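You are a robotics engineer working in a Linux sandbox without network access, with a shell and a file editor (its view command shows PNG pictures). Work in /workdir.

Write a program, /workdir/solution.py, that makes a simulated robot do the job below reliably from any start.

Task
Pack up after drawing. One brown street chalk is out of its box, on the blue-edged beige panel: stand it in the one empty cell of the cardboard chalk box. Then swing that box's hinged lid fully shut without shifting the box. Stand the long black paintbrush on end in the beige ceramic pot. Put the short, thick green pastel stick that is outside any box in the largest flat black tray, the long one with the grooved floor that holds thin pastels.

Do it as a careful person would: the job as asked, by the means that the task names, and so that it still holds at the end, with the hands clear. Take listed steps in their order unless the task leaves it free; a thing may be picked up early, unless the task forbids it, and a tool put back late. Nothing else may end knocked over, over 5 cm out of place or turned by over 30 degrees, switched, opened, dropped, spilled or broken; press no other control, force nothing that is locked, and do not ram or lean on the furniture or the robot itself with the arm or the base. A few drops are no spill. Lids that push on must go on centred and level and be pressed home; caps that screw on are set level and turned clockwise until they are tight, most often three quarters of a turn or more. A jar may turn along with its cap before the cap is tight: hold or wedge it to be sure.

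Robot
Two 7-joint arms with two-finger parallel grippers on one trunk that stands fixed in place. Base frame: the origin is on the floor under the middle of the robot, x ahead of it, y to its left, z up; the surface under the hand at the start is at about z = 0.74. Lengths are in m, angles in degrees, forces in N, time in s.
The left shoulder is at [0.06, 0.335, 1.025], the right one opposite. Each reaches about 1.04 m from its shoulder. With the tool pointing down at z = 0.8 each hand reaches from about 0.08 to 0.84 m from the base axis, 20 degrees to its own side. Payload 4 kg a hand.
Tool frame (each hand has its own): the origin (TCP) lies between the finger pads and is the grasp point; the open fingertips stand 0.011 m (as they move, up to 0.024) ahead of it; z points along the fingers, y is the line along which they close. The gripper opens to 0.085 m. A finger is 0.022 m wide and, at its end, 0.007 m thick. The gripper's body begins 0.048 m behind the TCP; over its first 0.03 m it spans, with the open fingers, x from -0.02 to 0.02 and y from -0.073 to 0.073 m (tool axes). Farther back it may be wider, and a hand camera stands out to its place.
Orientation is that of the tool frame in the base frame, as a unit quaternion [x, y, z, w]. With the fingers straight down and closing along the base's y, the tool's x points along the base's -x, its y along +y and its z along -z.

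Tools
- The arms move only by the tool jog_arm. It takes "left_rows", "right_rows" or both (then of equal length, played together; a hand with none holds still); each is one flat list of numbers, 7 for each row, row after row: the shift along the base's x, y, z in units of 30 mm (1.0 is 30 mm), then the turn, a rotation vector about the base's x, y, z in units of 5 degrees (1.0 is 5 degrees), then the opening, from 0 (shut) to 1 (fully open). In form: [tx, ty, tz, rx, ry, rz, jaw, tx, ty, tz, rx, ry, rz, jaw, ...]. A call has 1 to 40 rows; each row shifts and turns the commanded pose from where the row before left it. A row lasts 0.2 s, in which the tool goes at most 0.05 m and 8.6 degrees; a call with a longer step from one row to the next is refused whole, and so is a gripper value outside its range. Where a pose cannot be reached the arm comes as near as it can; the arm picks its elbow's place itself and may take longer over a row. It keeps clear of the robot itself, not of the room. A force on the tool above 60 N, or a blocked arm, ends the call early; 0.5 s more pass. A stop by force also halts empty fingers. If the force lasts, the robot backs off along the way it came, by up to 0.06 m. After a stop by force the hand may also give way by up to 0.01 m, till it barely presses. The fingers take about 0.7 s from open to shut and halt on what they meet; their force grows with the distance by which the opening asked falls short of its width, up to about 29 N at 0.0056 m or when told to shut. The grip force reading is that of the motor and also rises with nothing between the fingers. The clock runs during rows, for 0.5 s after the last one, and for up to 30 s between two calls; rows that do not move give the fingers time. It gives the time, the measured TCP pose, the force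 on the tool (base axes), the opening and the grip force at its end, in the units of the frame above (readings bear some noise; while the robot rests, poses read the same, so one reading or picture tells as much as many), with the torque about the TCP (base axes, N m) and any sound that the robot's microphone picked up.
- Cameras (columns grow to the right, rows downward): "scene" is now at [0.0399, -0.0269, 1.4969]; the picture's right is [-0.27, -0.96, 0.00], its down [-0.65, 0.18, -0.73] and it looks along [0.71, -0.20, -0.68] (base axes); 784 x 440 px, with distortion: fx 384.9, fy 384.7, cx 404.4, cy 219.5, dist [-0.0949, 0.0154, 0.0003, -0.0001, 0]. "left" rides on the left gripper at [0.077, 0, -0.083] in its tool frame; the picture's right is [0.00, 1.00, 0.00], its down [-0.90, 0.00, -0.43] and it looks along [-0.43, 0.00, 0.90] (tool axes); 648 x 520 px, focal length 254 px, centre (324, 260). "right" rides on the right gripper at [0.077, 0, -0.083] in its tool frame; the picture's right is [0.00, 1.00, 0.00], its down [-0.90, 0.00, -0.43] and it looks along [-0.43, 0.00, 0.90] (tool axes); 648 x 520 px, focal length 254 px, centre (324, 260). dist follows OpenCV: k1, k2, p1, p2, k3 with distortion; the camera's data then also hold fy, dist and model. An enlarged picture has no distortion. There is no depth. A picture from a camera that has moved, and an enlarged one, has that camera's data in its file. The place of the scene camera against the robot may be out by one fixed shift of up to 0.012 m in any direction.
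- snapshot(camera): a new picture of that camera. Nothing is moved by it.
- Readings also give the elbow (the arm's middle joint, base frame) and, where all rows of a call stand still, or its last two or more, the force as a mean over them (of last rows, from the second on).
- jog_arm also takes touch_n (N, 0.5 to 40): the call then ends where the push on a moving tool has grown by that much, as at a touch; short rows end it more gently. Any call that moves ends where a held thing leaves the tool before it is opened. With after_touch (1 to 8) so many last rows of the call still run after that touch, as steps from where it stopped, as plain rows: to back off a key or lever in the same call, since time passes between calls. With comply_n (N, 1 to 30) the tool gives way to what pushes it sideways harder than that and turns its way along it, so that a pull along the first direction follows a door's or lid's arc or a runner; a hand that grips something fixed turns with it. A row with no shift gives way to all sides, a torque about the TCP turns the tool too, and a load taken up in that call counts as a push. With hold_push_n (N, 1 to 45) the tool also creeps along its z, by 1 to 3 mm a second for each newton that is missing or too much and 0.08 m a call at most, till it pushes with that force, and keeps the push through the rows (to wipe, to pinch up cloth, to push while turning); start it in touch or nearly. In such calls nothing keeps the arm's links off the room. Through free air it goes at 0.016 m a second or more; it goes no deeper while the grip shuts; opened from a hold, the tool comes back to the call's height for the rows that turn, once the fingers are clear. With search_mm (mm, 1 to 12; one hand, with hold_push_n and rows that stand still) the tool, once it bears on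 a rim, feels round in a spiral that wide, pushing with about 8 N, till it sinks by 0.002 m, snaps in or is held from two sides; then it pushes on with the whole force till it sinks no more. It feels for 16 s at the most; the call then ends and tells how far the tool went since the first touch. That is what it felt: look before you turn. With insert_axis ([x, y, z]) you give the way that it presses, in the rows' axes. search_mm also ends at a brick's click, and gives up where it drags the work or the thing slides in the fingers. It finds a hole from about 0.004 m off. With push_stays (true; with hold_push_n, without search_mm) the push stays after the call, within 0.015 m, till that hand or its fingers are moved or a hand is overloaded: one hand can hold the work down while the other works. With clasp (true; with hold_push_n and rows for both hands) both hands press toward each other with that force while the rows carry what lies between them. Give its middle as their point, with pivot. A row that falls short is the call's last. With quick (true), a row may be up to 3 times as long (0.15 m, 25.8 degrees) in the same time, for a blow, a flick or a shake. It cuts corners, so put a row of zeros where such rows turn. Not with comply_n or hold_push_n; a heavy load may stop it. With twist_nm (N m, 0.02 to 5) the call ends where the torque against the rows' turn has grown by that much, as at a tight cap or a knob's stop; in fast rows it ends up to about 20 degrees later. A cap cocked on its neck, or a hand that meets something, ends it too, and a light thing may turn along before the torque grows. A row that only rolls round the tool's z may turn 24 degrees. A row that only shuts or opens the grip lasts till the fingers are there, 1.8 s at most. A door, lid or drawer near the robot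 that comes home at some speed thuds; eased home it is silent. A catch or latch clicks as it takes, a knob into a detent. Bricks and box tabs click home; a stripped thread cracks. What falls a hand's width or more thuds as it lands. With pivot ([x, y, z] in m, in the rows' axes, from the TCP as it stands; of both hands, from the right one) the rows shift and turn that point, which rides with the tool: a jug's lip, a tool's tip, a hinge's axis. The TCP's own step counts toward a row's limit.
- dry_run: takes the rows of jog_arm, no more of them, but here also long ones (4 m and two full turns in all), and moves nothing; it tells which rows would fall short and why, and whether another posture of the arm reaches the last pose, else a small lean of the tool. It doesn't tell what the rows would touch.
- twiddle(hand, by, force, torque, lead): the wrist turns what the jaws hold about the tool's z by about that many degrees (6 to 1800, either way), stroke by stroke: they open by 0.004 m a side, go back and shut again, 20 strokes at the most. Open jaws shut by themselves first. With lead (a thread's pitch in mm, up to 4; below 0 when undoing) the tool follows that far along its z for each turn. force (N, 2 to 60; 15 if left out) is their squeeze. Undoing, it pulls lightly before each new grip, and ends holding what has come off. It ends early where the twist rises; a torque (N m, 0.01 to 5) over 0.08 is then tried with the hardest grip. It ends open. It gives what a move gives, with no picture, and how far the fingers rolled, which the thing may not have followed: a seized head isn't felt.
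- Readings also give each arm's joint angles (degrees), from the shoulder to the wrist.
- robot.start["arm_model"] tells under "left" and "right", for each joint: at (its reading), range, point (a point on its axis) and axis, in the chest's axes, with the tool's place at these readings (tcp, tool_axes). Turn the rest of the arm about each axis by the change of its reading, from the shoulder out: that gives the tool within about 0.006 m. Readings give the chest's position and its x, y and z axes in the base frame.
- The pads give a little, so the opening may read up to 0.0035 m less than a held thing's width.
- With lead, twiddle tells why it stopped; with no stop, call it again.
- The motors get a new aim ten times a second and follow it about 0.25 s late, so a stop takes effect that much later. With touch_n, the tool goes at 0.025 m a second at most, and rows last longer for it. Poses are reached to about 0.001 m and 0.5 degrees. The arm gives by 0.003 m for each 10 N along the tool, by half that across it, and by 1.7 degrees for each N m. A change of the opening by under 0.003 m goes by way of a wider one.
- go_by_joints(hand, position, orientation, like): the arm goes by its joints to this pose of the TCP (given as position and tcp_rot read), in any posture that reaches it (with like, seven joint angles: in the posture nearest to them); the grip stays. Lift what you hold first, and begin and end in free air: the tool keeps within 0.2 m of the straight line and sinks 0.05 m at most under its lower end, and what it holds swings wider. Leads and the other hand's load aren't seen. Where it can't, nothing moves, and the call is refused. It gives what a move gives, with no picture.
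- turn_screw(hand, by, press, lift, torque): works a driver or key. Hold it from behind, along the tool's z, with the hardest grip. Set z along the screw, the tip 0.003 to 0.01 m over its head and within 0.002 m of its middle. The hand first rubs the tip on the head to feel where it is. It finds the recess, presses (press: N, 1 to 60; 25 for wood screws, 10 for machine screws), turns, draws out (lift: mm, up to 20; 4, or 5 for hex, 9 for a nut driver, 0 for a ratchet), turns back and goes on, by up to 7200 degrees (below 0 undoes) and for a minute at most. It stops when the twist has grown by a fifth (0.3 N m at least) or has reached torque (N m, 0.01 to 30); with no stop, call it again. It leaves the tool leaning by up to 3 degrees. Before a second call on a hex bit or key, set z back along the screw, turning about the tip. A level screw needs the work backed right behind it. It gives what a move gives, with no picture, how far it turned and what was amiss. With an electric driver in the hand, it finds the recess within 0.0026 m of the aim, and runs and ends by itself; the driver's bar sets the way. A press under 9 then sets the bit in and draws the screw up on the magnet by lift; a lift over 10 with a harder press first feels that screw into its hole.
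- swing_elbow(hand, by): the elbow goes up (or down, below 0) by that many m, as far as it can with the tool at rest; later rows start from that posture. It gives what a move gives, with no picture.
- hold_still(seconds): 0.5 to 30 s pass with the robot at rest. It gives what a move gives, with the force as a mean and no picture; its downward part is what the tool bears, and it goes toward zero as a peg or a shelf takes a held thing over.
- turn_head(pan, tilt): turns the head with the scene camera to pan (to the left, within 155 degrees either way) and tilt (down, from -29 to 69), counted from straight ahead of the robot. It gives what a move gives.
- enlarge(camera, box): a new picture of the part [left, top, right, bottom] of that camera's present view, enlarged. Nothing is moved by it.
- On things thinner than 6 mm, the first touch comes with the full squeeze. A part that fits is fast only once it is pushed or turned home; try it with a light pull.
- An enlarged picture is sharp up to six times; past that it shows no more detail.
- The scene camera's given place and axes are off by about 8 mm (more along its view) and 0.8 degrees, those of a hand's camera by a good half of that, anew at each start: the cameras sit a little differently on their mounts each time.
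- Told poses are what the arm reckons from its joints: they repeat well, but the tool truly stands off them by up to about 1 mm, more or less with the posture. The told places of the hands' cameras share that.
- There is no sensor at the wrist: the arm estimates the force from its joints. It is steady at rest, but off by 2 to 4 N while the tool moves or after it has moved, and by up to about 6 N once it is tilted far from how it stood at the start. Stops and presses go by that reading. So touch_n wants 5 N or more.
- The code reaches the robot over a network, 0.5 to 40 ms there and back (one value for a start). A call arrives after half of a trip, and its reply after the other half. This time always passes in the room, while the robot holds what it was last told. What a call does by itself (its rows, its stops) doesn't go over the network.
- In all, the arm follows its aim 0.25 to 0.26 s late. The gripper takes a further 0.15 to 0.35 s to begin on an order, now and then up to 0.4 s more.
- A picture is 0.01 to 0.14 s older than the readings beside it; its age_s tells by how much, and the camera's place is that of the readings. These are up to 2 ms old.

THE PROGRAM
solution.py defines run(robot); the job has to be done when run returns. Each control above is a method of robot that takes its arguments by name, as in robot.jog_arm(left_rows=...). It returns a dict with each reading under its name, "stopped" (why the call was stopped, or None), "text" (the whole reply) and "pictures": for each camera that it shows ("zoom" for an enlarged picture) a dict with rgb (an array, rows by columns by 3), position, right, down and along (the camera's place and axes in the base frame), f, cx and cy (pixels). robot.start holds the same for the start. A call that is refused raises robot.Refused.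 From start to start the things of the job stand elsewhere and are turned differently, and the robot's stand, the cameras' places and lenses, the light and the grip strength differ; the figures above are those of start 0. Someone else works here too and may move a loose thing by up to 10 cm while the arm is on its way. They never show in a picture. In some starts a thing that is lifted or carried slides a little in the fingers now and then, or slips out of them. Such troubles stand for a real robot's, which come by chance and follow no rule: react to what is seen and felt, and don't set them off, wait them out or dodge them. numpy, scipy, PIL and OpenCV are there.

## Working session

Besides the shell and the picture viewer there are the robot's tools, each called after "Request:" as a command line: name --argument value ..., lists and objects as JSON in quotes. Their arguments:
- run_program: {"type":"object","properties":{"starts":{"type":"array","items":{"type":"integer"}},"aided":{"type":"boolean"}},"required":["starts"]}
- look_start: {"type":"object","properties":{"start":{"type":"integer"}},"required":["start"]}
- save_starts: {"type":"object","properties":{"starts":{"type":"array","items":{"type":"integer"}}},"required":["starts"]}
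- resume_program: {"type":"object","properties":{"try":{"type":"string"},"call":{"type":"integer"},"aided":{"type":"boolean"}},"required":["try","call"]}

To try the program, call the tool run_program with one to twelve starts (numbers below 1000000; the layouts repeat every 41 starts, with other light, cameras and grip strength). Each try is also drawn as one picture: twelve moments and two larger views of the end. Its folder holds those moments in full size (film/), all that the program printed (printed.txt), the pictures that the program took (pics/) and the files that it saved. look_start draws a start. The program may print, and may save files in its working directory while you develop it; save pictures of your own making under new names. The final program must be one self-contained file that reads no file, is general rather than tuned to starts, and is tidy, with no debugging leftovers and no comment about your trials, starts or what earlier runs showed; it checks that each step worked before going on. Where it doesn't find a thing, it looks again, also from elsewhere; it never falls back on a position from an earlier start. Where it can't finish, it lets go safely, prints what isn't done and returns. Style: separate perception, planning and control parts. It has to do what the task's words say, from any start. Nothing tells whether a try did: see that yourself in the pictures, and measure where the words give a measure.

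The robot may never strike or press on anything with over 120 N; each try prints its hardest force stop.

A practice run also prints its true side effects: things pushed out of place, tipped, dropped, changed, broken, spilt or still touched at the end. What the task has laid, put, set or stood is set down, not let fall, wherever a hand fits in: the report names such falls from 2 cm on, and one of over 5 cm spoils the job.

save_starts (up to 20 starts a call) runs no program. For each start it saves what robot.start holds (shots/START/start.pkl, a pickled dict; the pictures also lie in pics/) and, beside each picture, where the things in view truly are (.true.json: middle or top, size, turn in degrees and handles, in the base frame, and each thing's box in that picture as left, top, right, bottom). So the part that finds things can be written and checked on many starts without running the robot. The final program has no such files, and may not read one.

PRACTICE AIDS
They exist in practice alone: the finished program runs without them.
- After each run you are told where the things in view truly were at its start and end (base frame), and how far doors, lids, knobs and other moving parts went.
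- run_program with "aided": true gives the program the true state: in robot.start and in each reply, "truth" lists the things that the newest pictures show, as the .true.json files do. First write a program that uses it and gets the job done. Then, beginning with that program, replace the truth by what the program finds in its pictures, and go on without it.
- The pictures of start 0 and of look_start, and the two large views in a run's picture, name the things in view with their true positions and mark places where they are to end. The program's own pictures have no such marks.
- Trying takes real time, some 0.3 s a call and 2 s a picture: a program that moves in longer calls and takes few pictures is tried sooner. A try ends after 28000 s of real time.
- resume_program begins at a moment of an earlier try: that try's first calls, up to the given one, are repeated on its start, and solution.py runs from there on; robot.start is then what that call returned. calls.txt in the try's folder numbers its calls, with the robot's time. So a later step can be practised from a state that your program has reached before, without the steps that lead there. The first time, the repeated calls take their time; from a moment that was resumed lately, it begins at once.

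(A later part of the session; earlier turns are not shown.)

```bash
cd /workdir/dev; cat src/50_task.py
```

```text
# ======================================================================================
# The task
# ======================================================================================

ATTEMPTS = 5
UNREADABLE = (ValueError, IndexError, cv2.error)    # what a picture that shows nothing of use may raise


class Job:
    def __init__(self, robot):
        self.rig, self.scene = Rig(robot), Scene()
        self.eyes, self.mover = Eyes(self.rig, self.scene), Mover(self.rig, self.scene)

    def nearest_arm(self, point):
        return min(self.rig.arms, key=lambda arm: np.linalg.norm(point - arm.chain.shoulder))

    # Finding and taking things

    def look_round(self):
        self.mover.park(self.rig.arms)
        if self.eyes.head.desk is None:
            self.eyes.face_desk()
        self.eyes.survey()

    def ready_camera(self, arm):
        """Calibrates a hand's camera before its first use."""
        if self.eyes.hands[arm].desk is not None:
            return
        for spot in backdrops(self.scene, arm.chain):
            self.mover.come_down(arm, facing(arm.chain, spot, 0.0, 0.12, (65, 80)), FULL_OPENING)
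            if self.eyes.calibrate(arm):
                return
        raise Failed(f"the {arm.side} hand's camera doesn't show the fingertips clearly")

    def search(self, name, seek):
        """Seeks a thing with the head's camera, then with the hands' from several places."""
        found = seek(self.eyes.head)
        for arm in self.rig.arms:
            for point in lookouts(arm.chain):
                if found is None:
                    self.ready_camera(arm)
                    self.mover.come_down(arm, facing(arm.chain, point, 0.0, 0.0, (65, 80)), FULL_OPENING)
                    found = seek(self.eyes.hands[arm])
        if found is None:
            raise Failed(f"the {name} isn't found")
        return found

    def find_rod(self, kind):
        return self.search(kind.name, lambda camera: seek_rod(camera, kind, self.scene.box))

    def fetch(self, arm, kind, rod, grasps, goals, plunge=0.0):
        """Takes a lying rod in a way that leads to one of the goals, and gives that goal.

        A rod that can't be taken so where it lies is first brought to a place where it can.
        """
        for _ in range(ATTEMPTS + 2):
            carrier, plan = arm, plan_transfer(self.mover.router(arm), self.scene, rod, grasps, goals, plunge)
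            direct = plan is not None
            if not direct:
                carrier, plan = self.plan_detour(arm, kind, rod, min(grasps, key=lambda grasp: grasp.cost))
            if isinstance(plan, Rake):
                self.mover.rake(carrier, plan)
                self.look_round()
                rod = self.find_rod(kind)
                continue
            rod, arrived = self.home_in(carrier, kind, rod, plan)
            if not arrived:
                continue
            if isinstance(plan, Slide):
                rod = self.mover.slide(carrier, rod, plan)
            else:
                self.mover.pick_up(carrier, rod, plan.grasp)
                if direct:
                    return plan.goal
                rod = self.mover.set_down(plan.goal)
            rod = self.look_at_rod(carrier, kind, kind.lying(rod.centre, heading_of(rod.axis), DESK_Z))
        raise Failed(f"the {kind.name} doesn't stay where it can be taken")

    def plan_detour(self, arm, kind, rod, last_grasp):
        """Gives a hand and its plan to bring the rod to a place where it is easier to take.

        It is carried or slid there. It is raked only if the fingers can't get round it or find their way blocked.
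        """
        relay = partial(plan_relay, rests=desk_rests(self.scene, self.mover.router(arm), rod, last_grasp))
        ways = [(relay, False), (plan_slide, False), (plan_slide, True), (plan_rake, False), (relay, True),
                (plan_rake, True)]
        if len(self.scene.snags) > 1:
            ways.sort(key=lambda way: way != (plan_rake, False))
        carriers = sorted(self.rig.arms, key=lambda other: other is not arm)
        for (planner, slack), carrier in itertools.product(ways, carriers):
            plan = planner(self.mover.router(carrier, slack), self.scene, rod)
            if plan:
                return carrier, plan
        raise Failed(f"neither hand can take the {kind.name} where it lies")

    def look_at_rod(self, arm, kind, guess):
        rod = rod_near(self.eyes.hands[arm].whole(), kind, guess, self.scene.box)
        if rod is None:
            raise Failed(f"the {kind.name} is no longer where it was seen")
        return rod

    def home_in(self, arm, kind, rod, transfer):
        """Brings the open fingers round a rod, looking on the way.

        Gives the rod as last seen and whether the fingers are round it; they aren't if it lies too far from the plan.
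        """
        grasp, planned = transfer.grasp, transfer.grasp.pose(rod)
        router = self.mover.router(arm, slack=True)
        self.ready_camera(arm)
        self.mover.enter(arm, transfer.entry, transfer.entry_joints, grasp.opening(rod))
        for height in (0.12, 0.035, 0.035, 0.035):
            aimed = grasp.pose(rod)
            self.mover.travel(arm, router.above(aimed, height))
            rod = self.look_at_rod(arm, kind, rod)
            pose = grasp.pose(rod)
            if not (pose.is_near(planned, 0.02, 15) and with_room(router, self.scene, rod, [grasp])):
                break
            if height < 0.1 and pose.is_near(aimed, 0.005, 5):
                if self.straddle(arm, kind, rod, pose):
                    return rod, True
                arm.line(router.above(pose, height), 0.012)
        return rod, False

    def straddle(self, arm, kind, rod, pose):
        """Lowers the open fingers round a rod; tells whether they got down and it is still there."""
        if not self.mover.reach_down(arm, pose, 0.004):
            return False
        seen = measure_lying(self.eyes.hands[arm].whole(), kind, rod)
        return seen is None or np.linalg.norm(seen.centre - rod.centre) < 0.01

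    # The chalk

    def stand_chalk(self):
        scene = self.scene
        scene.box = self.search("open chalk box", seek_box)
        arm = self.nearest_arm(scene.box.middle)
        chalk = self.find_rod(CHALK)
        self.ready_camera(arm)
        self.mover.come_down(arm, box_viewing_poses(scene.box), FULL_OPENING)
        self.eyes.inspect_box(arm)
        self.fetch(arm, CHALK, chalk, standing_grasps(),
                   lambda grasp, rod: [(chalk_over_cell(scene.box, grasp.held(rod), 0.04), 0.0)], plunge=0.09)
        load = self.mover.load
        self.mover.carry(chalk_over_cell(scene.box, load.held, 0.04))
        for _ in range(ATTEMPTS):
            self.hover_over_cell(load)
            if self.insert_chalk(arm, scene.box, load.held.towards(UP)):
                self.mover.release()
                arm.line(arm.pose.raised(0.09), 0.012)
                return
            arm.line(arm.pose.raised(0.04), 0.012)
        raise Failed("the chalk doesn't go into its cell")

    def hover_over_cell(self, load):
        """Brings the chalk's foot just over the empty cell, measuring until the aim holds."""
        arm = load.arm
        for _ in range(ATTEMPTS):
            load.held = self.eyes.chalk_at_box(arm, load.held)
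            hover = chalk_over_cell(self.scene.box, load.held, 0.01)
            if arm.pose.is_near(hover, 0.004, 2):
                return
            arm.line(hover, 0.012, GUARD_FORCE)
        raise Failed("the chalk doesn't keep still over its cell")

    def insert_chalk(self, arm, box, held):
        """Lowers the chalk into the cell until the fingers meet its neighbours; tells whether it went in."""
        def foot():
            return (box.pose.inverse() @ arm.pose).apply(held.at(held.length / 2)) - [*box.cell_xy(*box.empty_cell), 0]

        def shift_to(x, y):
            arm.settle(arm.pose.moved(box.pose.R @ ([x, y, 0] - foot() * [1, 1, 0])))

        def sinks_to(z, step):
            return not arm.line(arm.pose.raised(z - foot()[2]), step, TOUCH_FORCE)

        inward = -np.sign(box.cell_xy(*box.empty_cell)[1])
        arm.line(chalk_over_cell(box, held, 0.004), 0.004)
        shift_to(0, 0.0008 * inward)
        if not sinks_to(DIVIDER_Z + 0.004, 0.0012):
            return False
        for x, y in ((0, -0.0003), (0, -0.0013), (0.0012, -0.0003), (-0.0012, -0.0003), (0, 0.0008)):
            shift_to(x, y * inward)
            if sinks_to(DIVIDER_Z - 0.009, 0.0008):
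                sinks_to(BOX_FLOOR_Z + 0.01, 0.002)
                return True
            arm.line(arm.pose.raised(0.005), 0.002)
        return False

    # The lid

    def shut_lid(self):
        """Hooks the shut fingers behind the lid, follows its arc and eases it home."""
        box = self.scene.box
        arm = self.nearest_arm(box.middle)
        self.mover.come_down(arm, lid_poses(box, [box.lid_angle], 0.04, 0.17), 0.0)
        if arm.line(lid_poses(box, [box.lid_angle], 0.04)[0], 0.012, GUARD_FORCE):
            raise Failed("the hand met something behind the lid")
        if arm.follow(lid_poses(box, np.arange(box.lid_angle, 6, -3.0)), GUARD_FORCE):
            raise Failed("the lid is held up on its way")
        arm.line(lid_poses(box, [0], -0.002)[0], 0.0008, TOUCH_FORCE)

    # The brush

    def stand_brush(self):
        scene = self.scene
        scene.brush_top, scene.pot = None, self.search("pot", seek_pot)
        arm = self.nearest_arm(scene.pot)
        brush = self.find_rod(BRUSH)
        self.ready_camera(arm)
        self.mover.come_down(arm, facing(arm.chain, scene.pot, 0.1, 0.125, (50, 40)), FULL_OPENING)
        self.eyes.measure_pot(arm)
        ahead = heading_of(scene.pot - arm.chain.shoulder)
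        hover = self.fetch(arm, BRUSH, brush, brush_grasps(),
                           lambda grasp, rod: brush_over_pot(scene.pot, grasp.held(rod), ahead), BRUSH_DROP)
        load = self.mover.load
        goal = brush_in_pot(self.hover_over_pot(load, hover), load.held)
        self.mover.lower(goal, 0.02)
        self.mover.release()
        scene.brush_top = load.held.carried(goal).at(0.05)
        arm.line(arm.pose.moved(-0.08 * arm.pose.R[:, 2]), 0.015)

    def look_at_pot(self, load):
        """Measures the pot and the held brush; if need be with the elbow out of the way, then from farther back."""
        arm = load.arm
        back = arm.pose.moved(0.11 * unit((arm.chain.shoulder - arm.pose.p) * [1, 1, 0]))
        for make_way in (lambda: None, arm.lift_elbow, lambda: arm.line(back, 0.015)):
            make_way()
            if self.eyes.brush_at_pot(load):
                return
        raise Failed("the pot and the brush's foot aren't both seen")

    def hover_over_pot(self, load, hover):
        """Brings the brush's foot over the pot, measuring both until the aim holds. Gives that aim."""
        arm, scene = load.arm, self.scene
        self.mover.carry(hover)
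        for _ in range(ATTEMPTS):
            self.look_at_pot(load)
            last, router = hover, self.mover.router(arm)
            aims = [(pose, cost) for pose, cost in brush_over_pot(scene.pot, load.held, heading_of(hover.R[:, 2]))
                    if router.fits(pose, self.mover.body(arm))]
            if not aims:
                raise Failed("the pot is out of reach as the brush is held")
            hover = min(aims, key=lambda item: item[1])[0]
            arm.line(hover, 0.015)
            if hover.is_near(last, 0.006, 3):
                return hover
        raise Failed("the brush doesn't keep still over the pot")

    # The pastel stick

    def put_stick(self):
        scene = self.scene
        shoulders = [arm.chain.shoulder for arm in self.rig.arms]
        stick = self.find_rod(STICK)
        scene.tray_spot = self.search("tray's empty part", lambda camera: seek_tray_spot(camera, shoulders))
        arm, rests = self.nearest_arm(scene.tray_spot.middle), tray_rests(scene.tray_spot)
        self.mover.set_down(self.fetch(arm, STICK, stick, fetching_grasps(stick),
                                       lambda grasp, rod: lay_down_poses(grasp, rod, rests)))

    # Running the steps

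    def attempt(self, name, action):
        """Runs an action and gives its result; if it fails, tells why and gives None."""
        try:
            return action()
        except (Failed, *UNREADABLE) as trouble:
            print(f"{name}: {trouble}")
            return None

    def achieve(self, name, step, check):
        """Tries a step until the cameras show it done; tells whether they did."""
        for _ in range(ATTEMPTS):
            for action in (step, self.mover.free_hands, self.look_round):
                self.attempt(name, action)
            if self.attempt(name, check):
                return True
        print(f"Not done: {name}")
        return False

    def run(self):
        self.attempt("look round", self.look_round)
        if self.achieve("stand the chalk in its box", self.stand_chalk, self.eyes.box_is_full):
            self.achieve("shut the lid", self.shut_lid, self.eyes.lid_is_shut)
        else:
            print("Not done: shut the lid")
        self.achieve("stand the brush in the pot", self.stand_brush, self.eyes.brush_is_in_pot)
        self.achieve("put the green stick in the tray", self.put_stick, self.eyes.stick_is_in_tray)


def run(robot):
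    Job(robot).run()
```

```bash
cd /workdir/dev; cat src/40_control.py
```

```text
# ======================================================================================
# Control
# ======================================================================================

ROW_SHIFT, ROW_TURN, ROWS_PER_CALL = 0.03, 5.0, 40
GUARD_FORCE, TOUCH_FORCE = 8.0, 5.0


class Failed(Exception):
    """A step did not work; the message tells what was seen or felt."""


class Rig:
    """The link to the robot, with its newest readings."""

    def __init__(self, robot):
        self.robot, self.readings = robot, robot.start
        chest = Pose.of(robot.start["chest position"], robot.start["chest axes"])
        self.arms = [Arm(self, side, Chain(robot.start["arm_model"][side], chest)) for side in ("left", "right")]

    def command(self, name, **arguments):
        """Runs one control and tells why it stopped early, if it did."""
        try:
            self.readings = getattr(self.robot, name)(**arguments)
        except self.robot.Refused as refusal:
            raise Failed(f"{name} was refused: {refusal}") from refusal
        return self.readings["stopped"]

    def wait(self, seconds):
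        self.command("hold_still", seconds=seconds)


class Camera:
    """One of the robot's cameras, with what has been learnt of its errors and its colours."""

    def __init__(self, rig, name, arm=None):
        self.rig, self.name, self.arm = rig, name, arm
        self.told = View.of(rig.robot.start["pictures"][name])
        self.mount = arm.pose.inverse() @ self.told.camera if arm else None
        self.fix, self.desk = Pose(np.zeros(3), np.eye(3)), None

    def corrected(self, view):
        return replace(view, camera=view.camera @ self.fix, desk=self.desk)

    def steady(self):
        """Lets a hand come to rest, so that its readings tell where its camera is."""
        if self.arm:
            self.rig.wait(0.5)
            self.told = replace(self.told, camera=self.arm.pose @ self.mount)

    def whole(self):
        self.steady()
        view = View.of(self.rig.robot.snapshot(camera=self.name)["pictures"][self.name])
        self.told = replace(view, camera=self.told.camera) if self.arm else view
        return self.corrected(self.told)

    def close_up(self, points):
        """An enlarged picture of the part of the view that holds the points."""
        self.steady()
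        size = np.array(self.told.rgb.shape[1::-1], float)
        pixels = np.clip(self.corrected(self.told).project(points), 0, size)
        low, high = pixels.min(0), pixels.max(0)
        half = size / 2 * np.clip(((high - low) / size).max(), 1 / 6, 1)
        middle = np.clip((low + high) / 2, half, size - half)
        box = [int(round(edge)) for edge in (*(middle - half), *(middle + half))]
        view = View.of(self.rig.robot.enlarge(camera=self.name, box=box)["pictures"]["zoom"])
        return self.corrected(replace(view, camera=self.told.camera) if self.arm else view)

    def close_up_around(self, point, reach):
        return self.close_up(point + reach * np.array([level(heading) for heading in range(0, 360, 45)]))

    def adopt(self, true_pose):
        """Learns the camera's error from its true pose at the newest picture."""
        self.fix = self.told.camera.inverse() @ true_pose


class Arm:
    def __init__(self, rig, side, chain):
        self.rig, self.side, self.chain = rig, side, chain
        self.jaw = min(self.width / FULL_OPENING, 1.0)

    def reading(self, name):
        return np.array(self.rig.readings[f"{self.side}_{name}"], float)

    @property
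    def pose(self):
        return Pose(self.reading("position"), Rotation.from_quat(self.reading("tcp_rot")).as_matrix())

    @property
    def joints(self):
        return self.reading("joint angles")

    @property
    def width(self):
        return float(self.reading("width"))

    def jog(self, rows, **options):
        numbers = [float(number) for row in rows for number in (*row, self.jaw)]
        return self.rig.command("jog_arm", **{f"{self.side}_rows": numbers}, **options)

    def follow(self, poses, touch=None):
        """Goes through poses, one a row. With `touch` (N), tells whether a touch ended the move or held it back."""
        options = {"touch_n": touch} if touch else {}
        poses = list(poses)
        while poses:
            rows, last = [], self.pose
            while poses and len(rows) < ROWS_PER_CALL:
                step = between(last, poses[0], 0.045, 8.0)
                rows.append([*(step[0].p - last.p) / ROW_SHIFT, *turn_vector(step[0].R @ last.R.T) / ROW_TURN])
                last = step[0] if len(step) > 1 else poses.pop(0)
            stopped = self.jog(rows, **options)
            distance, angle = self.pose.gap_to(last)
            if touch and ("as much as was asked" in stopped if stopped else distance > 0.006):
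                return True
            if stopped or distance > 0.012 or angle > 4:
                raise Failed(stopped or f"the {self.side} hand fell short by {distance:.3f} m and {angle:.0f} degrees")
        return False

    def line(self, pose, step=0.03, touch=None):
        return self.follow(between(self.pose, pose, step), touch)

    def settle(self, pose, slack=0.0004, tries=4):
        """Edges the tool sideways until it stands within `slack` of the pose, as seen from above."""
        for _ in range(tries):
            miss = (pose.p - self.pose.p) * [1, 1, 0]
            if np.linalg.norm(miss) <= slack:
                break
            self.jog([[*0.7 * miss / ROW_SHIFT, 0, 0, 0]])

    def set_opening(self, opening):
        self.jaw = float(np.clip(opening / FULL_OPENING, 0, 1))
        self.jog([[0] * 6] * 4)

    def lift_elbow(self):
        """Swings the elbow as high as it goes while the tool keeps still."""
        self.rig.command("swing_elbow", hand=self.side, by=0.2)

    def take_posture(self, pose, joints):
        """Goes to a pose by the joints; if the arm finds no way into this posture, into the nearest easy one."""
        go = partial(self.rig.command, "go_by_joints", hand=self.side, position=pose.p.tolist(),
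                     orientation=Rotation.from_matrix(pose.R).as_quat().tolist())
        try:
            stopped = go(like=joints.tolist())
        except Failed:
            nearest = min(self.chain.postures(pose), key=lambda other: np.linalg.norm(other - self.joints))
            stopped = go(like=nearest.tolist())
        if stopped or self.pose.gap_to(pose)[0] > 0.01:
            raise Failed(stopped or f"the {self.side} hand did not arrive")


@dataclass
class Load:
    """A rod in a hand."""
    arm: Arm
    held: Rod       # in the tool's frame
    home: Pose      # where the tool was when it took the rod


class Mover:
    """Moves one arm at a time clear of the scene, and keeps track of what it holds."""

    def __init__(self, rig, scene):
        self.rig, self.scene = rig, scene
        self.load = None

    def router(self, arm, slack=False):
        return Router(arm.chain, Relief(self.scene.box, self.scene.columns()), slack)

    def body(self, arm):
        points = hand_points(arm.width)
        return np.vstack([points, load_points(self.load.held)]) if self.load else points

    def rise(self, arm):
        start = arm.pose
        if start.p[2] < ENTRY_Z - 0.01:
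            arm.follow([arm.chain.drawn_in(pose, max(EASY_REACH, arm.chain.reach(start) - (pose.p[2] - start.p[2]) / 5))
                        for pose in between(start, start.raised(ENTRY_Z - start.p[2]))])

    def park(self, arms):
        for arm in arms:
            pose = parking_pose(arm.chain)
            if arm.pose.gap_to(pose)[0] > 0.02:
                self.rise(arm)
                arm.take_posture(pose, arm.chain.postures(pose)[0])

    def enter(self, arm, entry, joints, opening=None):
        """Brings the arm into a posture high above the desk, with the other arm out of the way."""
        self.park(other for other in self.rig.arms if other is not arm)
        self.rise(arm)
        if opening is not None and abs(arm.width - opening) > 0.003:
            arm.set_opening(opening)
        arm.take_posture(entry, joints)

    def travel(self, arm, pose):
        found = self.router(arm, slack=True).route(arm.joints, arm.pose, [pose], self.body(arm))
        if found is None:
            raise Failed(f"there is no clear way for the {arm.side} hand")
        arm.follow(found[0])

    def come_down(self, arm, poses, opening=None):
        """Comes from above to one of the poses; an early one is taken unless it strains the arm."""
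        router, body = self.router(arm), self.body(arm) if opening is None else hand_points(opening)
        ways = [(strain + 0.1 * rank, pose, joints)
                for rank, pose in enumerate(poses) for _, joints, strain in router.ways_in(pose, body)]
        if not ways:
            raise Failed(f"the {arm.side} hand can't get where it is needed")
        _, pose, joints = min(ways, key=lambda way: way[0])
        self.enter(arm, router.entry(pose), joints, opening)
        self.travel(arm, pose)

    def carry(self, goal):
        arm, held, shun = self.load.arm, self.load.held, self.scene.spots_to_shun()
        for slack in (False, True):
            found = self.router(arm, slack).carry(arm.joints, arm.pose, goal, hand_points(arm.width), held, shun)
            if found:
                arm.follow(found[0])
                return
        self.come_down(arm, [goal])

    def reach_down(self, arm, pose, leeway):
        """Lowers empty fingers to a pose; tells whether they came within `leeway` of it, and notes the place if not."""
        if arm.line(pose, 0.005, GUARD_FORCE):
            if arm.pose.p[2] > pose.p[2] + leeway:
                self.scene.snags += (fingertips(pose, arm.width),)
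                return False
            arm.line(arm.pose.raised(0.0012))
        return True

    def grip(self, arm, rod, grasp):
        """Shuts the fingers on a rod. Gives the rod in the tool's frame."""
        arm.set_opening(0)
        if not -0.0105 < arm.width - grasp.width(rod) < 0.006:
            raise Failed(f"the fingers shut to {arm.width:.4f} m, not to {grasp.width(rod):.4f} m")
        self.scene.snags = ()
        return grasp.held(rod, arm.pose)

    def pick_up(self, arm, rod, grasp):
        self.load = Load(arm, self.grip(arm, rod, grasp), arm.pose)
        lifts = (self.router(arm, slack).lifted(arm.pose, self.body(arm)) for slack in (False, True))
        arm.line(next(filter(None, lifts), arm.pose.raised(0.035)), 0.012)

    def slide(self, arm, rod, slide):
        """Draws a rod over the desk in the fingers and lifts the hand off it. Gives the rod as it should lie now."""
        held = self.grip(arm, rod, slide.grasp)
        arm.line(arm.pose.raised(0.0015))
        arm.line(arm.pose.moved(slide.shift), 0.005, GUARD_FORCE)
        rod = held.carried(arm.pose)
        arm.set_opening(arm.width + 0.012)
        arm.line(self.router(arm).above(arm.pose, 0.04), 0.012)
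        return rod

    def rake(self, arm, rake):
        """Draws a rod over the desk with the fingertips, no farther than it goes lightly."""
        self.enter(arm, rake.entry, rake.entry_joints, 0.0)
        self.travel(arm, backed_off(rake.low))
        if self.reach_down(arm, rake.low, 0.007):
            arm.line(arm.pose.moved(rake.stroke), 0.004, GUARD_FORCE)
            arm.line(arm.pose.moved(-0.003 * unit(rake.stroke)))
            self.scene.snags = ()
        arm.line(backed_off(arm.pose), 0.012)

    def release(self):
        arm, self.load = self.load.arm, None
        arm.set_opening(arm.width + 0.012)

    def lower(self, goal, leeway):
        """Lowers the load from just above a goal until it rests; a touch more than `leeway` above the goal fails."""
        arm = self.load.arm
        for _ in range(3):
            if not arm.line(goal.raised(0.008), 0.005, GUARD_FORCE):
                arm.line(goal.raised(-0.008), 0.0015, TOUCH_FORCE)
            if arm.pose.p[2] < goal.p[2] + leeway:
                return
            arm.line(arm.pose.raised(0.01), 0.005)
        raise Failed("the load met something on its way down")

    def set_down(self, goal):
        """Lays the load down and lifts the hand off it. Gives the rod as it should lie now."""
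        arm = self.load.arm
        self.carry(self.router(arm).above(goal, 0.03))
        self.lower(goal, 0.015)
        rod = self.load.held.carried(goal)
        self.release()
        arm.line(self.router(arm).above(arm.pose, 0.04), 0.012)
        return rod

    def free_hands(self):
        """Lays a load back where it was taken, or else on what is under it, and opens empty fingers."""
        if self.load and self.load.arm.width > 0.003:
            arm = self.load.arm
            try:
                arm.line(self.router(arm).above(arm.pose, 0.06), 0.012)
                self.set_down(self.load.home)
            except Failed:
                if self.load:
                    arm.line(arm.pose.raised(DESK_Z - arm.pose.p[2]), 0.005, TOUCH_FORCE)
                    self.release()
        self.load = None
        for arm in self.rig.arms:
            if arm.jaw == 0:
                arm.set_opening(arm.width + 0.012)
```

```bash
cd /workdir/dev; cat src/35_grasps.py
```

```text
# ======================================================================================
# Planning: grasps and set-downs
# ======================================================================================

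TIP_GAP = 0.0018        # the fingertips stay this far above what a rod lies on
THIN_RADIUS = 0.01      # a thinner rod needs all the depth of grip that it can get
THIN_TIP_GAP = 0.0001


@dataclass
class Grasp:
    """A way to take a lying rod. The tool's heading is the rod's heading plus `skew`."""
    skew: float
    dip: float
    camera_up: bool
    station: float = 0.0    # where along the rod the middle of the pads bears
    cost: float = 0.0
    spare: float = 0.026    # how much wider than the rod the fingers open

    @property
    def by_ends(self):
        return abs(wrapped(self.skew, 180)) > 55

    def width(self, rod):
        return rod.length if self.by_ends else 2 * rod.radius

    def opening(self, rod):
        slant = abs(np.sin(np.radians(self.skew))) * rod.length
        return min(FULL_OPENING, max(self.width(rod), slant) + self.spare)

    def pose(self, rod):
        """The tool pose with the fingertips just above the support and the pads centred on the station."""
        sin, cos = np.sin(np.radians(self.dip)), np.cos(np.radians(self.dip))
        lead = fingertip_lead(self.width(rod))
        corner_ahead, corner_below = lead * cos - PAD_HALF_WIDTH * sin, lead * sin + PAD_HALF_WIDTH * cos
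        depth = rod.radius - (TIP_GAP if rod.radius > THIN_RADIUS else THIN_TIP_GAP)
        ahead = min(depth * sin / max(cos, 1e-6), 2 * PAD_HALF_WIDTH * sin)
        chord_middle = corner_ahead + (ahead - depth * cos / sin) / 2
        heading = heading_of(rod.axis) + self.skew
        tcp = rod.at(self.station) - chord_middle * level(heading) + (corner_below - depth) * UP
        return Pose(tcp, aim(heading, self.dip, self.camera_up))

    def held(self, rod, tool=None):
        """The rod in the tool's frame, once the fingers have centred it and squared it to their pads."""
        held = rod.carried((tool or self.pose(rod)).inverse())
        axis = unit(held.axis * ([0, 1, 0] if self.by_ends else [1, 0, 1]))
        return replace(held, centre=held.centre * [1, 0, 1], axis=axis)


CHALK_DIP = 35.0        # the hand leans this much from the chalk's line, at the desk and in the box
CHALK_STATION = 0.027   # the pads hold the chalk this far from its middle


def either_way(*angles):
    return [0, *(sign * angle for angle in angles for sign in (-1, 1))]


def also_narrow(grasps):
    """The grasps, and at a cost the same with the fingers barely open, for tight places."""
    return [*grasps, *(replace(grasp, spare=0.013, cost=grasp.cost + 0.8) for grasp in grasps)]


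def fetching_grasps(rod):
    """Ways to take a rod to lay it down elsewhere; a skewed grasp drags it, so it costs more."""
    if rod.length < FULL_OPENING:
        ways = ([(side, extra, 0.0) for side in (0, 180) for extra in either_way(15, 30)]
                + [(side, extra, 0.0) for side in (90, 270) for extra in either_way(4, 8, 12, 16, 20, 26)])
    else:
        ways = [(side, 0, station) for side in (0, 180) for station in (-0.1, *np.arange(-0.09, 0.1, 0.015), 0.1)]
    return also_narrow([Grasp(side + extra, dip, camera_up, station,
                              abs(extra) / 5 + abs(station) / 0.04 + ((dip - 70) / 40) ** 2 + side % 180 / 180)
                        for side, extra, station in ways
                        for dip in (28, 40, 50, 60, 70, 80, 90) for camera_up in (True, False)])


def standing_grasps():
    """Ways to take the chalk by one end, so that the rest of it can go down into a cell."""
    return [Grasp(0, CHALK_DIP, True, -CHALK_STATION), Grasp(180, CHALK_DIP, True, CHALK_STATION)]


def brush_grasps():
    """Ways to take the brush on its thick part, so that the camera is over the bristles and sees the other end."""
    return also_narrow([Grasp(180, dip, False, station, abs(dip - 70) / 12 + abs(station - BRUSH_BELLY) / 0.02)
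                        for dip in (76, 70, 60) for station in (BRUSH_BELLY, 0.035, 0.017, 0.05)])


def lay_down_poses(grasp, rod, targets):
    """Tool poses, each with a cost, that lay a grasped rod as one of the (rod, cost) targets."""
    pose, held = grasp.pose(rod), grasp.held(rod)
    heading = heading_of(pose.R @ held.axis)
    for (target, cost), flip in itertools.product(targets, (0, 180)):
        for roll in either_way(15, 30) if grasp.by_ends else (0,):
            R = turn(UP * (heading_of(target.axis) + flip - heading)) @ turn(level(heading) * roll) @ pose.R
            down = Pose(target.centre - R @ held.centre, R)
            if down.apply(hand_points(grasp.width(rod)))[:, 2].min() > target.foot_z:
                reversed_brush = flip and is_brush(rod)
                yield down, cost + abs(roll) / 100 * (1 + abs(wrapped(grasp.skew, 90)) / 3) + 3 * reversed_brush


@dataclass
class Transfer:
    """A planned pick and carry."""
    grasp: Grasp
    entry: Pose
    entry_joints: np.ndarray
    goal: Pose


def with_room(router, scene, rod, grasps):
    """The grasps for which the hand has room at the rod, as (cost, grasp), the cheapest first."""
    options = []
    for grasp in grasps:
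        pose, opening = grasp.pose(rod), grasp.opening(rod)
        body = hand_points(opening)
        if (router.fits(pose, body) and pose.apply(body)[:, 2].min() > rod.foot_z
                and not scene.snagged(fingertips(pose, opening))):
            fingers = pose.apply(finger_points(opening))
            clutter = scene.clutter_under(fingers[fingers[:, 2] < rod.foot_z + 0.016], rod)
            if clutter == 0 or router.slack or not is_brush(rod):
                options.append((grasp.cost + 2 * router.relief.crowding(pose.apply(body)) + 6 * clutter
                                + max(router.chain.reach(pose) - EASY_REACH, 0) / 0.03, grasp))
    return sorted(options, key=lambda item: item[0])


def plan_transfer(router, scene, rod, grasps, goals, plunge=0.0, patience=14):
    """The cheapest grasp and arm posture from which the rod can be carried to a goal, or None.

    goals(grasp, rod) yields (tool pose, cost). From the goal the hand has to be able to go down by `plunge`.
    """
    relief, chain, best = router.relief, router.chain, None
    for cost, grasp in with_room(router, scene, rod, grasps):
        if patience == 0 or (best and best[0] < cost + 1):
            break
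        pose, hand, held = grasp.pose(rod), hand_points(grasp.width(rod)), grasp.held(rod)
        loaded = np.vstack([hand, load_points(held)])
        ends = sorted(((extra + relief.crowding(goal.apply(loaded)) + max(chain.reach(goal) - EASY_REACH, 0) / 0.02
                        + pose.gap_to(goal)[1] / 200, goal)
                       for goal, extra in goals(grasp, rod) if router.fits(goal, loaded)), key=lambda item: item[0])
        lifted = router.lifted(pose, loaded) if ends else None
        if lifted is None:
            continue
        patience -= 1
        for joints, entry_joints, strain in router.ways_in(pose, hand_points(grasp.opening(rod))):
            lift = router.route(joints, pose, [lifted], hand)
            for extra, goal in ends[:3] if lift else ():
                carry = router.carry(lift[1], lifted, goal, hand, held, scene.spots_to_shun())
                if carry and router.route(carry[1], goal, [goal.raised(-plunge)], hand[hand[:, 2] < -0.03]):
                    total = cost + extra + max(strain, carry[2]) / 2
                    if best is None or total < best[0]:
                        best = total, Transfer(grasp, router.entry(pose), entry_joints, goal)
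                    break


def plan_relay(router, scene, rod, rests):
    """A way to lay a rod down as one of the rests, or None. It is taken by its very end only as a last resort."""
    grasps = [grasp for grasp in fetching_grasps(rod) if router.slack or abs(grasp.station) < 0.08]
    return plan_transfer(router, scene, rod, grasps, partial(lay_down_poses, targets=rests))


def balance_point(rod):
    return BRUSH_BELLY if is_brush(rod) else 0.0


def roomiest_shifts(relief, scene, rod, shifts):
    """Shifts of a lying rod, the one first that gives most room round its grip; with each, whether its way is clear."""
    bare = ~scene.clutter | own_clutter(DESK_GRID.points(DESK_Z), rod)
    low = room_in(bare, DESK_GRID) - room_in(~bare, DESK_GRID)
    tall = room_in(relief.tight < DESK_Z + 0.001, relief.grid)
    line = rod.at(np.linspace(-0.5, 0.5, 30) * rod.length)
    needed = np.minimum(low[DESK_GRID.index(line)] - 0.002, rod.radius + 0.001)
    grip, options = rod.at(balance_point(rod) + np.array([-0.01, 0.02])), []
    for shift in shifts:
        swept = line + np.linspace(0.1, 1, 10)[:, None, None] * shift
        on_way = low[DESK_GRID.index(swept)]
        round_grip = np.minimum(low[DESK_GRID.index(grip + shift)], tall[relief.grid.index(grip + shift)] - 0.015)
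        merit = np.minimum(round_grip, 0.04).mean() + 3 * np.minimum(on_way, 0.015).mean() - np.linalg.norm(shift) / 20
        options.append((merit, shift, (on_way > needed).all() and scene.bowl_gap(np.vstack(swept[2:])) > rod.radius))
    return [option[1:] for option in sorted(options, key=lambda option: -option[0])]


@dataclass
class Slide:
    """A planned way to take a lying rod and draw it over the desk."""
    grasp: Grasp
    entry: Pose
    entry_joints: np.ndarray
    shift: np.ndarray


def plan_slide(router, scene, rod, patience=14):
    """A way to take a rod wherever the fingers fit and draw it, touching nothing, to more room; or None."""
    shifts = [way * level(heading) for way in (0.03, 0.045, 0.06, 0.075) for heading in range(0, 360, 10)]
    clear = [shift for shift, is_clear in roomiest_shifts(router.relief, scene, rod, shifts) if is_clear]
    for _, grasp in with_room(router, scene, rod, fetching_grasps(rod))[:patience] if clear else ():
        pose, opening = grasp.pose(rod), grasp.opening(rod)
        body, fingers = hand_points(opening), pose.apply(finger_points(grasp.width(rod)))
        tips = fingers[fingers[:, 2] < rod.foot_z + 0.016]
        free = [shift for shift in clear[:12]
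                if max(scene.clutter_under(tips + part * shift, rod) for part in np.linspace(0.25, 1, 4))
                <= scene.clutter_under(tips, rod)]
        for (joints, entry_joints, _), shift in itertools.product(router.ways_in(pose, body) if free else (), free):
            if router.route(joints, pose, [pose.moved(shift), router.above(pose.moved(shift), 0.04)], body):
                return Slide(grasp, router.entry(pose), entry_joints, shift)
    return None


RAKE_GAP, RAKE_DIVE = 0.004, 0.08


@dataclass
class Rake:
    """A planned way to dive behind a lying rod with the shut fingers and draw it sideways."""
    entry: Pose
    entry_joints: np.ndarray
    low: Pose
    stroke: np.ndarray


def backed_off(pose):
    return pose.moved(-RAKE_DIVE * pose.R[:, 2])


def raking_poses(rod, way):
    """Tool poses, each with a cost, that put the shut fingertips just above the support and just beyond the rod."""
    stations = np.linspace(-0.45, 0.45, 25) * rod.length if rod.length > FULL_OPENING else [0.0]
    for skew, dip, camera_up in itertools.product(either_way(30, 60, 90), (50, 60, 70, 80), (True, False)):
        R = aim(heading_of(-way) + skew, dip, camera_up)
        fingers = finger_points(0.0) @ R.T
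        lowest = fingers[:, 2].min()
        tips = fingers[fingers[:, 2] < lowest + 2 * rod.radius]
        beyond = (tips @ way).max() + rod.radius + RAKE_GAP
        for station in stations:
            tcp = rod.at(station - tips.mean(0) @ rod.axis) - beyond * way
            yield (Pose(np.r_[tcp[:2], rod.foot_z + 0.001 - lowest], R),
                   abs(station - balance_point(rod)) / 0.03 + abs(skew) / 120 + abs(dip - 65) / 50)


def plan_rake(router, scene, rod, patience=30):
    """The cheapest way to rake a rod to where it has more room, or None."""
    sideways = [way * np.cross(UP, rod.axis) for way in either_way(0.025, 0.035, 0.045)[1:]]
    shift, _ = max(roomiest_shifts(router.relief, scene, rod, sideways), key=lambda option: option[1])
    way = unit(shift)
    stroke = shift + RAKE_GAP * way
    under_rim = Router(router.chain, Relief(scene.box, replace(scene, bowl=None).columns()), router.slack)
    body, options = hand_points(0.0), []
    for low, cost in raking_poses(rod, way):
        if router.fits(backed_off(low), body) and under_rim.fits(low, body) and not scene.snagged(fingertips(low, 0)):
            gap = min(scene.bowl_gap(pose.apply(body)) for pose in between(backed_off(low), low, 0.01))
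            if gap > (0.003 if router.slack else 0.007):
                fingers = low.apply(finger_points(0.0))
                tips = fingers[fingers[:, 2] < rod.foot_z + 0.016]
                clutter = sum(scene.clutter_under(tips + part * stroke, rod) for part in (0, 0.7, 1))
                options.append((cost + 4 * clutter + max(0.015 - gap, 0) / 0.01, low))
    for _, low in sorted(options, key=lambda item: item[0])[:patience]:
        start, end = backed_off(low), low.moved(stroke)
        for joints, entry_joints, _ in router.ways_in(start, body):
            if under_rim.route(joints, start, [low, end, backed_off(end)], body):
                return Rake(router.entry(start), entry_joints, low, stroke)
    return None


def chalk_over_cell(box, held, gap, slant=0.0):
    """The tool pose that holds the chalk upright over the empty cell, its foot `gap` above the box's rim."""
    R = aim(heading_of(box.back) + slant, 90 - CHALK_DIP, False)
    down = held.towards(UP)
    R = turn(swing(R @ down.axis, -UP)) @ R
    return Pose(box.cell_point(BOX_RIM_Z + gap) - R @ down.at(held.length / 2), R)


BRUSH_LEAN = 5.0        # a brush that leans on the rim as steeply as this doesn't slide
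BRUSH_DROP = 0.11       # from where its foot waits over the pot down to the pot's floor


def brush_over_pot(pot, held, ahead):
    """Tool poses, each with a cost, that hold the leaning brush with its foot over the pot's middle."""
    for extra in either_way(15, 30):
        R = aim(ahead + extra, BRUSH_LEAN, True)
        R = turn(swing(R @ held.axis, R[:, 0])) @ R
        foot = np.r_[pot[:2], POT_FLOOR_Z + BRUSH_DROP]
        yield Pose(foot - R @ held.at(-held.length / 2), R), abs(extra) / 40


def brush_in_pot(hover, held):
    """From a pose over the pot, the tool pose that stands the brush on the floor and just against the rim."""
    gap = POT_BORE - BRUSH_WAIST - (POT_RIM_Z - POT_FLOOR_Z) * np.tan(np.radians(BRUSH_LEAN))
    return hover.moved(gap * unit(hover.R @ held.axis * [1, 1, 0]) - BRUSH_DROP * UP)


def desk_rests(scene, router, rod, grasp):
    """Ways for a rod to lie on the bare desk so that this grasp is easy, each with a cost."""
    room, body = room_in(~scene.clutter, DESK_GRID), hand_points(FULL_OPENING)
    spots = DESK_GRID.points(DESK_Z + rod.radius)[::15, ::15][room[::15, ::15] > 0.035]
    stations, crowding, rests = np.linspace(-0.5, 0.5, 9) * rod.length, router.relief.crowding, []
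    for spot in spots:
        for heading in np.arange(-60, 61, 15) + heading_of(spot - router.chain.shoulder) - grasp.skew:
            rest = replace(rod, centre=spot, axis=level(heading))
            pose, gap = grasp.pose(rest), room[DESK_GRID.index(rest.at(stations))].min()
            if gap > 0.018 and router.chain.reach(pose) < EASY_REACH - 0.02 and not crowding(pose.apply(body)):
                rests.append((rest, np.linalg.norm(spot - rod.centre) / 0.3 + max(0.05 - gap, 0) / 0.015))
    return sorted(rests, key=lambda item: item[1])[:150]


def tray_rests(spot):
    """Ways for the stick to lie in the tray, each with a cost; across the grooves it lies best."""
    return [(STICK.lying(spot.middle, spot.groove_heading + slant, TRAY_FLOOR_Z), 0.8 * (abs(slant) < 30))
            for slant in range(-75, 91, 15)]


def lid_poses(box, angles, off=0.012, radius=0.10):
    """Tool poses that put the shut fingertips `off` outside the lid at each of these angles."""
    R = aim(heading_of(box.back) + 35, 65, False)
    return [Pose(box.lid_point(0.0, radius, angle, off) - fingertip_lead(0.0) * R[:, 2], R) for angle in angles]


# ======================================================================================
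# Planning: where to look from
# ======================================================================================

def parking_pose(chain):
    """Beside the head's view of the desk."""
    side = np.sign(chain.shoulder[1])
    return Pose(np.array([0.27, 0.42 * side, 1.15]), aim(20 * side, 90, True))


def facing(chain, point, back, height, dips):
    """Poses from which the hand's camera looks down on a point that lies `back` ahead of the TCP."""
    ahead = heading_of(point - chain.shoulder)
    return [chain.drawn_in(Pose(point - back * level(ahead + extra) + height * UP, aim(ahead + extra, dip, True)))
            for extra in either_way(25) for dip in dips]


def box_viewing_poses(box):
    return [Pose(box.middle - 0.03 * box.back + 0.13 * UP, aim(heading_of(box.back) + extra, dip, False))
            for extra in (0, 20, -20) for dip in (62, 75)]


def backdrops(scene, chain):
    """The widest bare parts of the desk in easy reach, the best first."""
    distance = np.linalg.norm((DESK_GRID.points(DESK_Z) - chain.shoulder)[..., :2], axis=-1)
    score = share_around(~scene.clutter, DESK_GRID, 0.06) * (distance > 0.4) * (distance < 0.8)
    return [DESK_GRID.point(column, row, DESK_Z) for row, column in peaks(score, DESK_GRID, 0.08, 0.2)][:4]


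def lookouts(chain):
    """Points over the desk from which one hand's camera sees all that the hand can reach."""
    side = np.sign(chain.shoulder[1])
    return [np.array([x, 0.2 * side, ENTRY_Z]) for x in (0.55, 0.85)]
```

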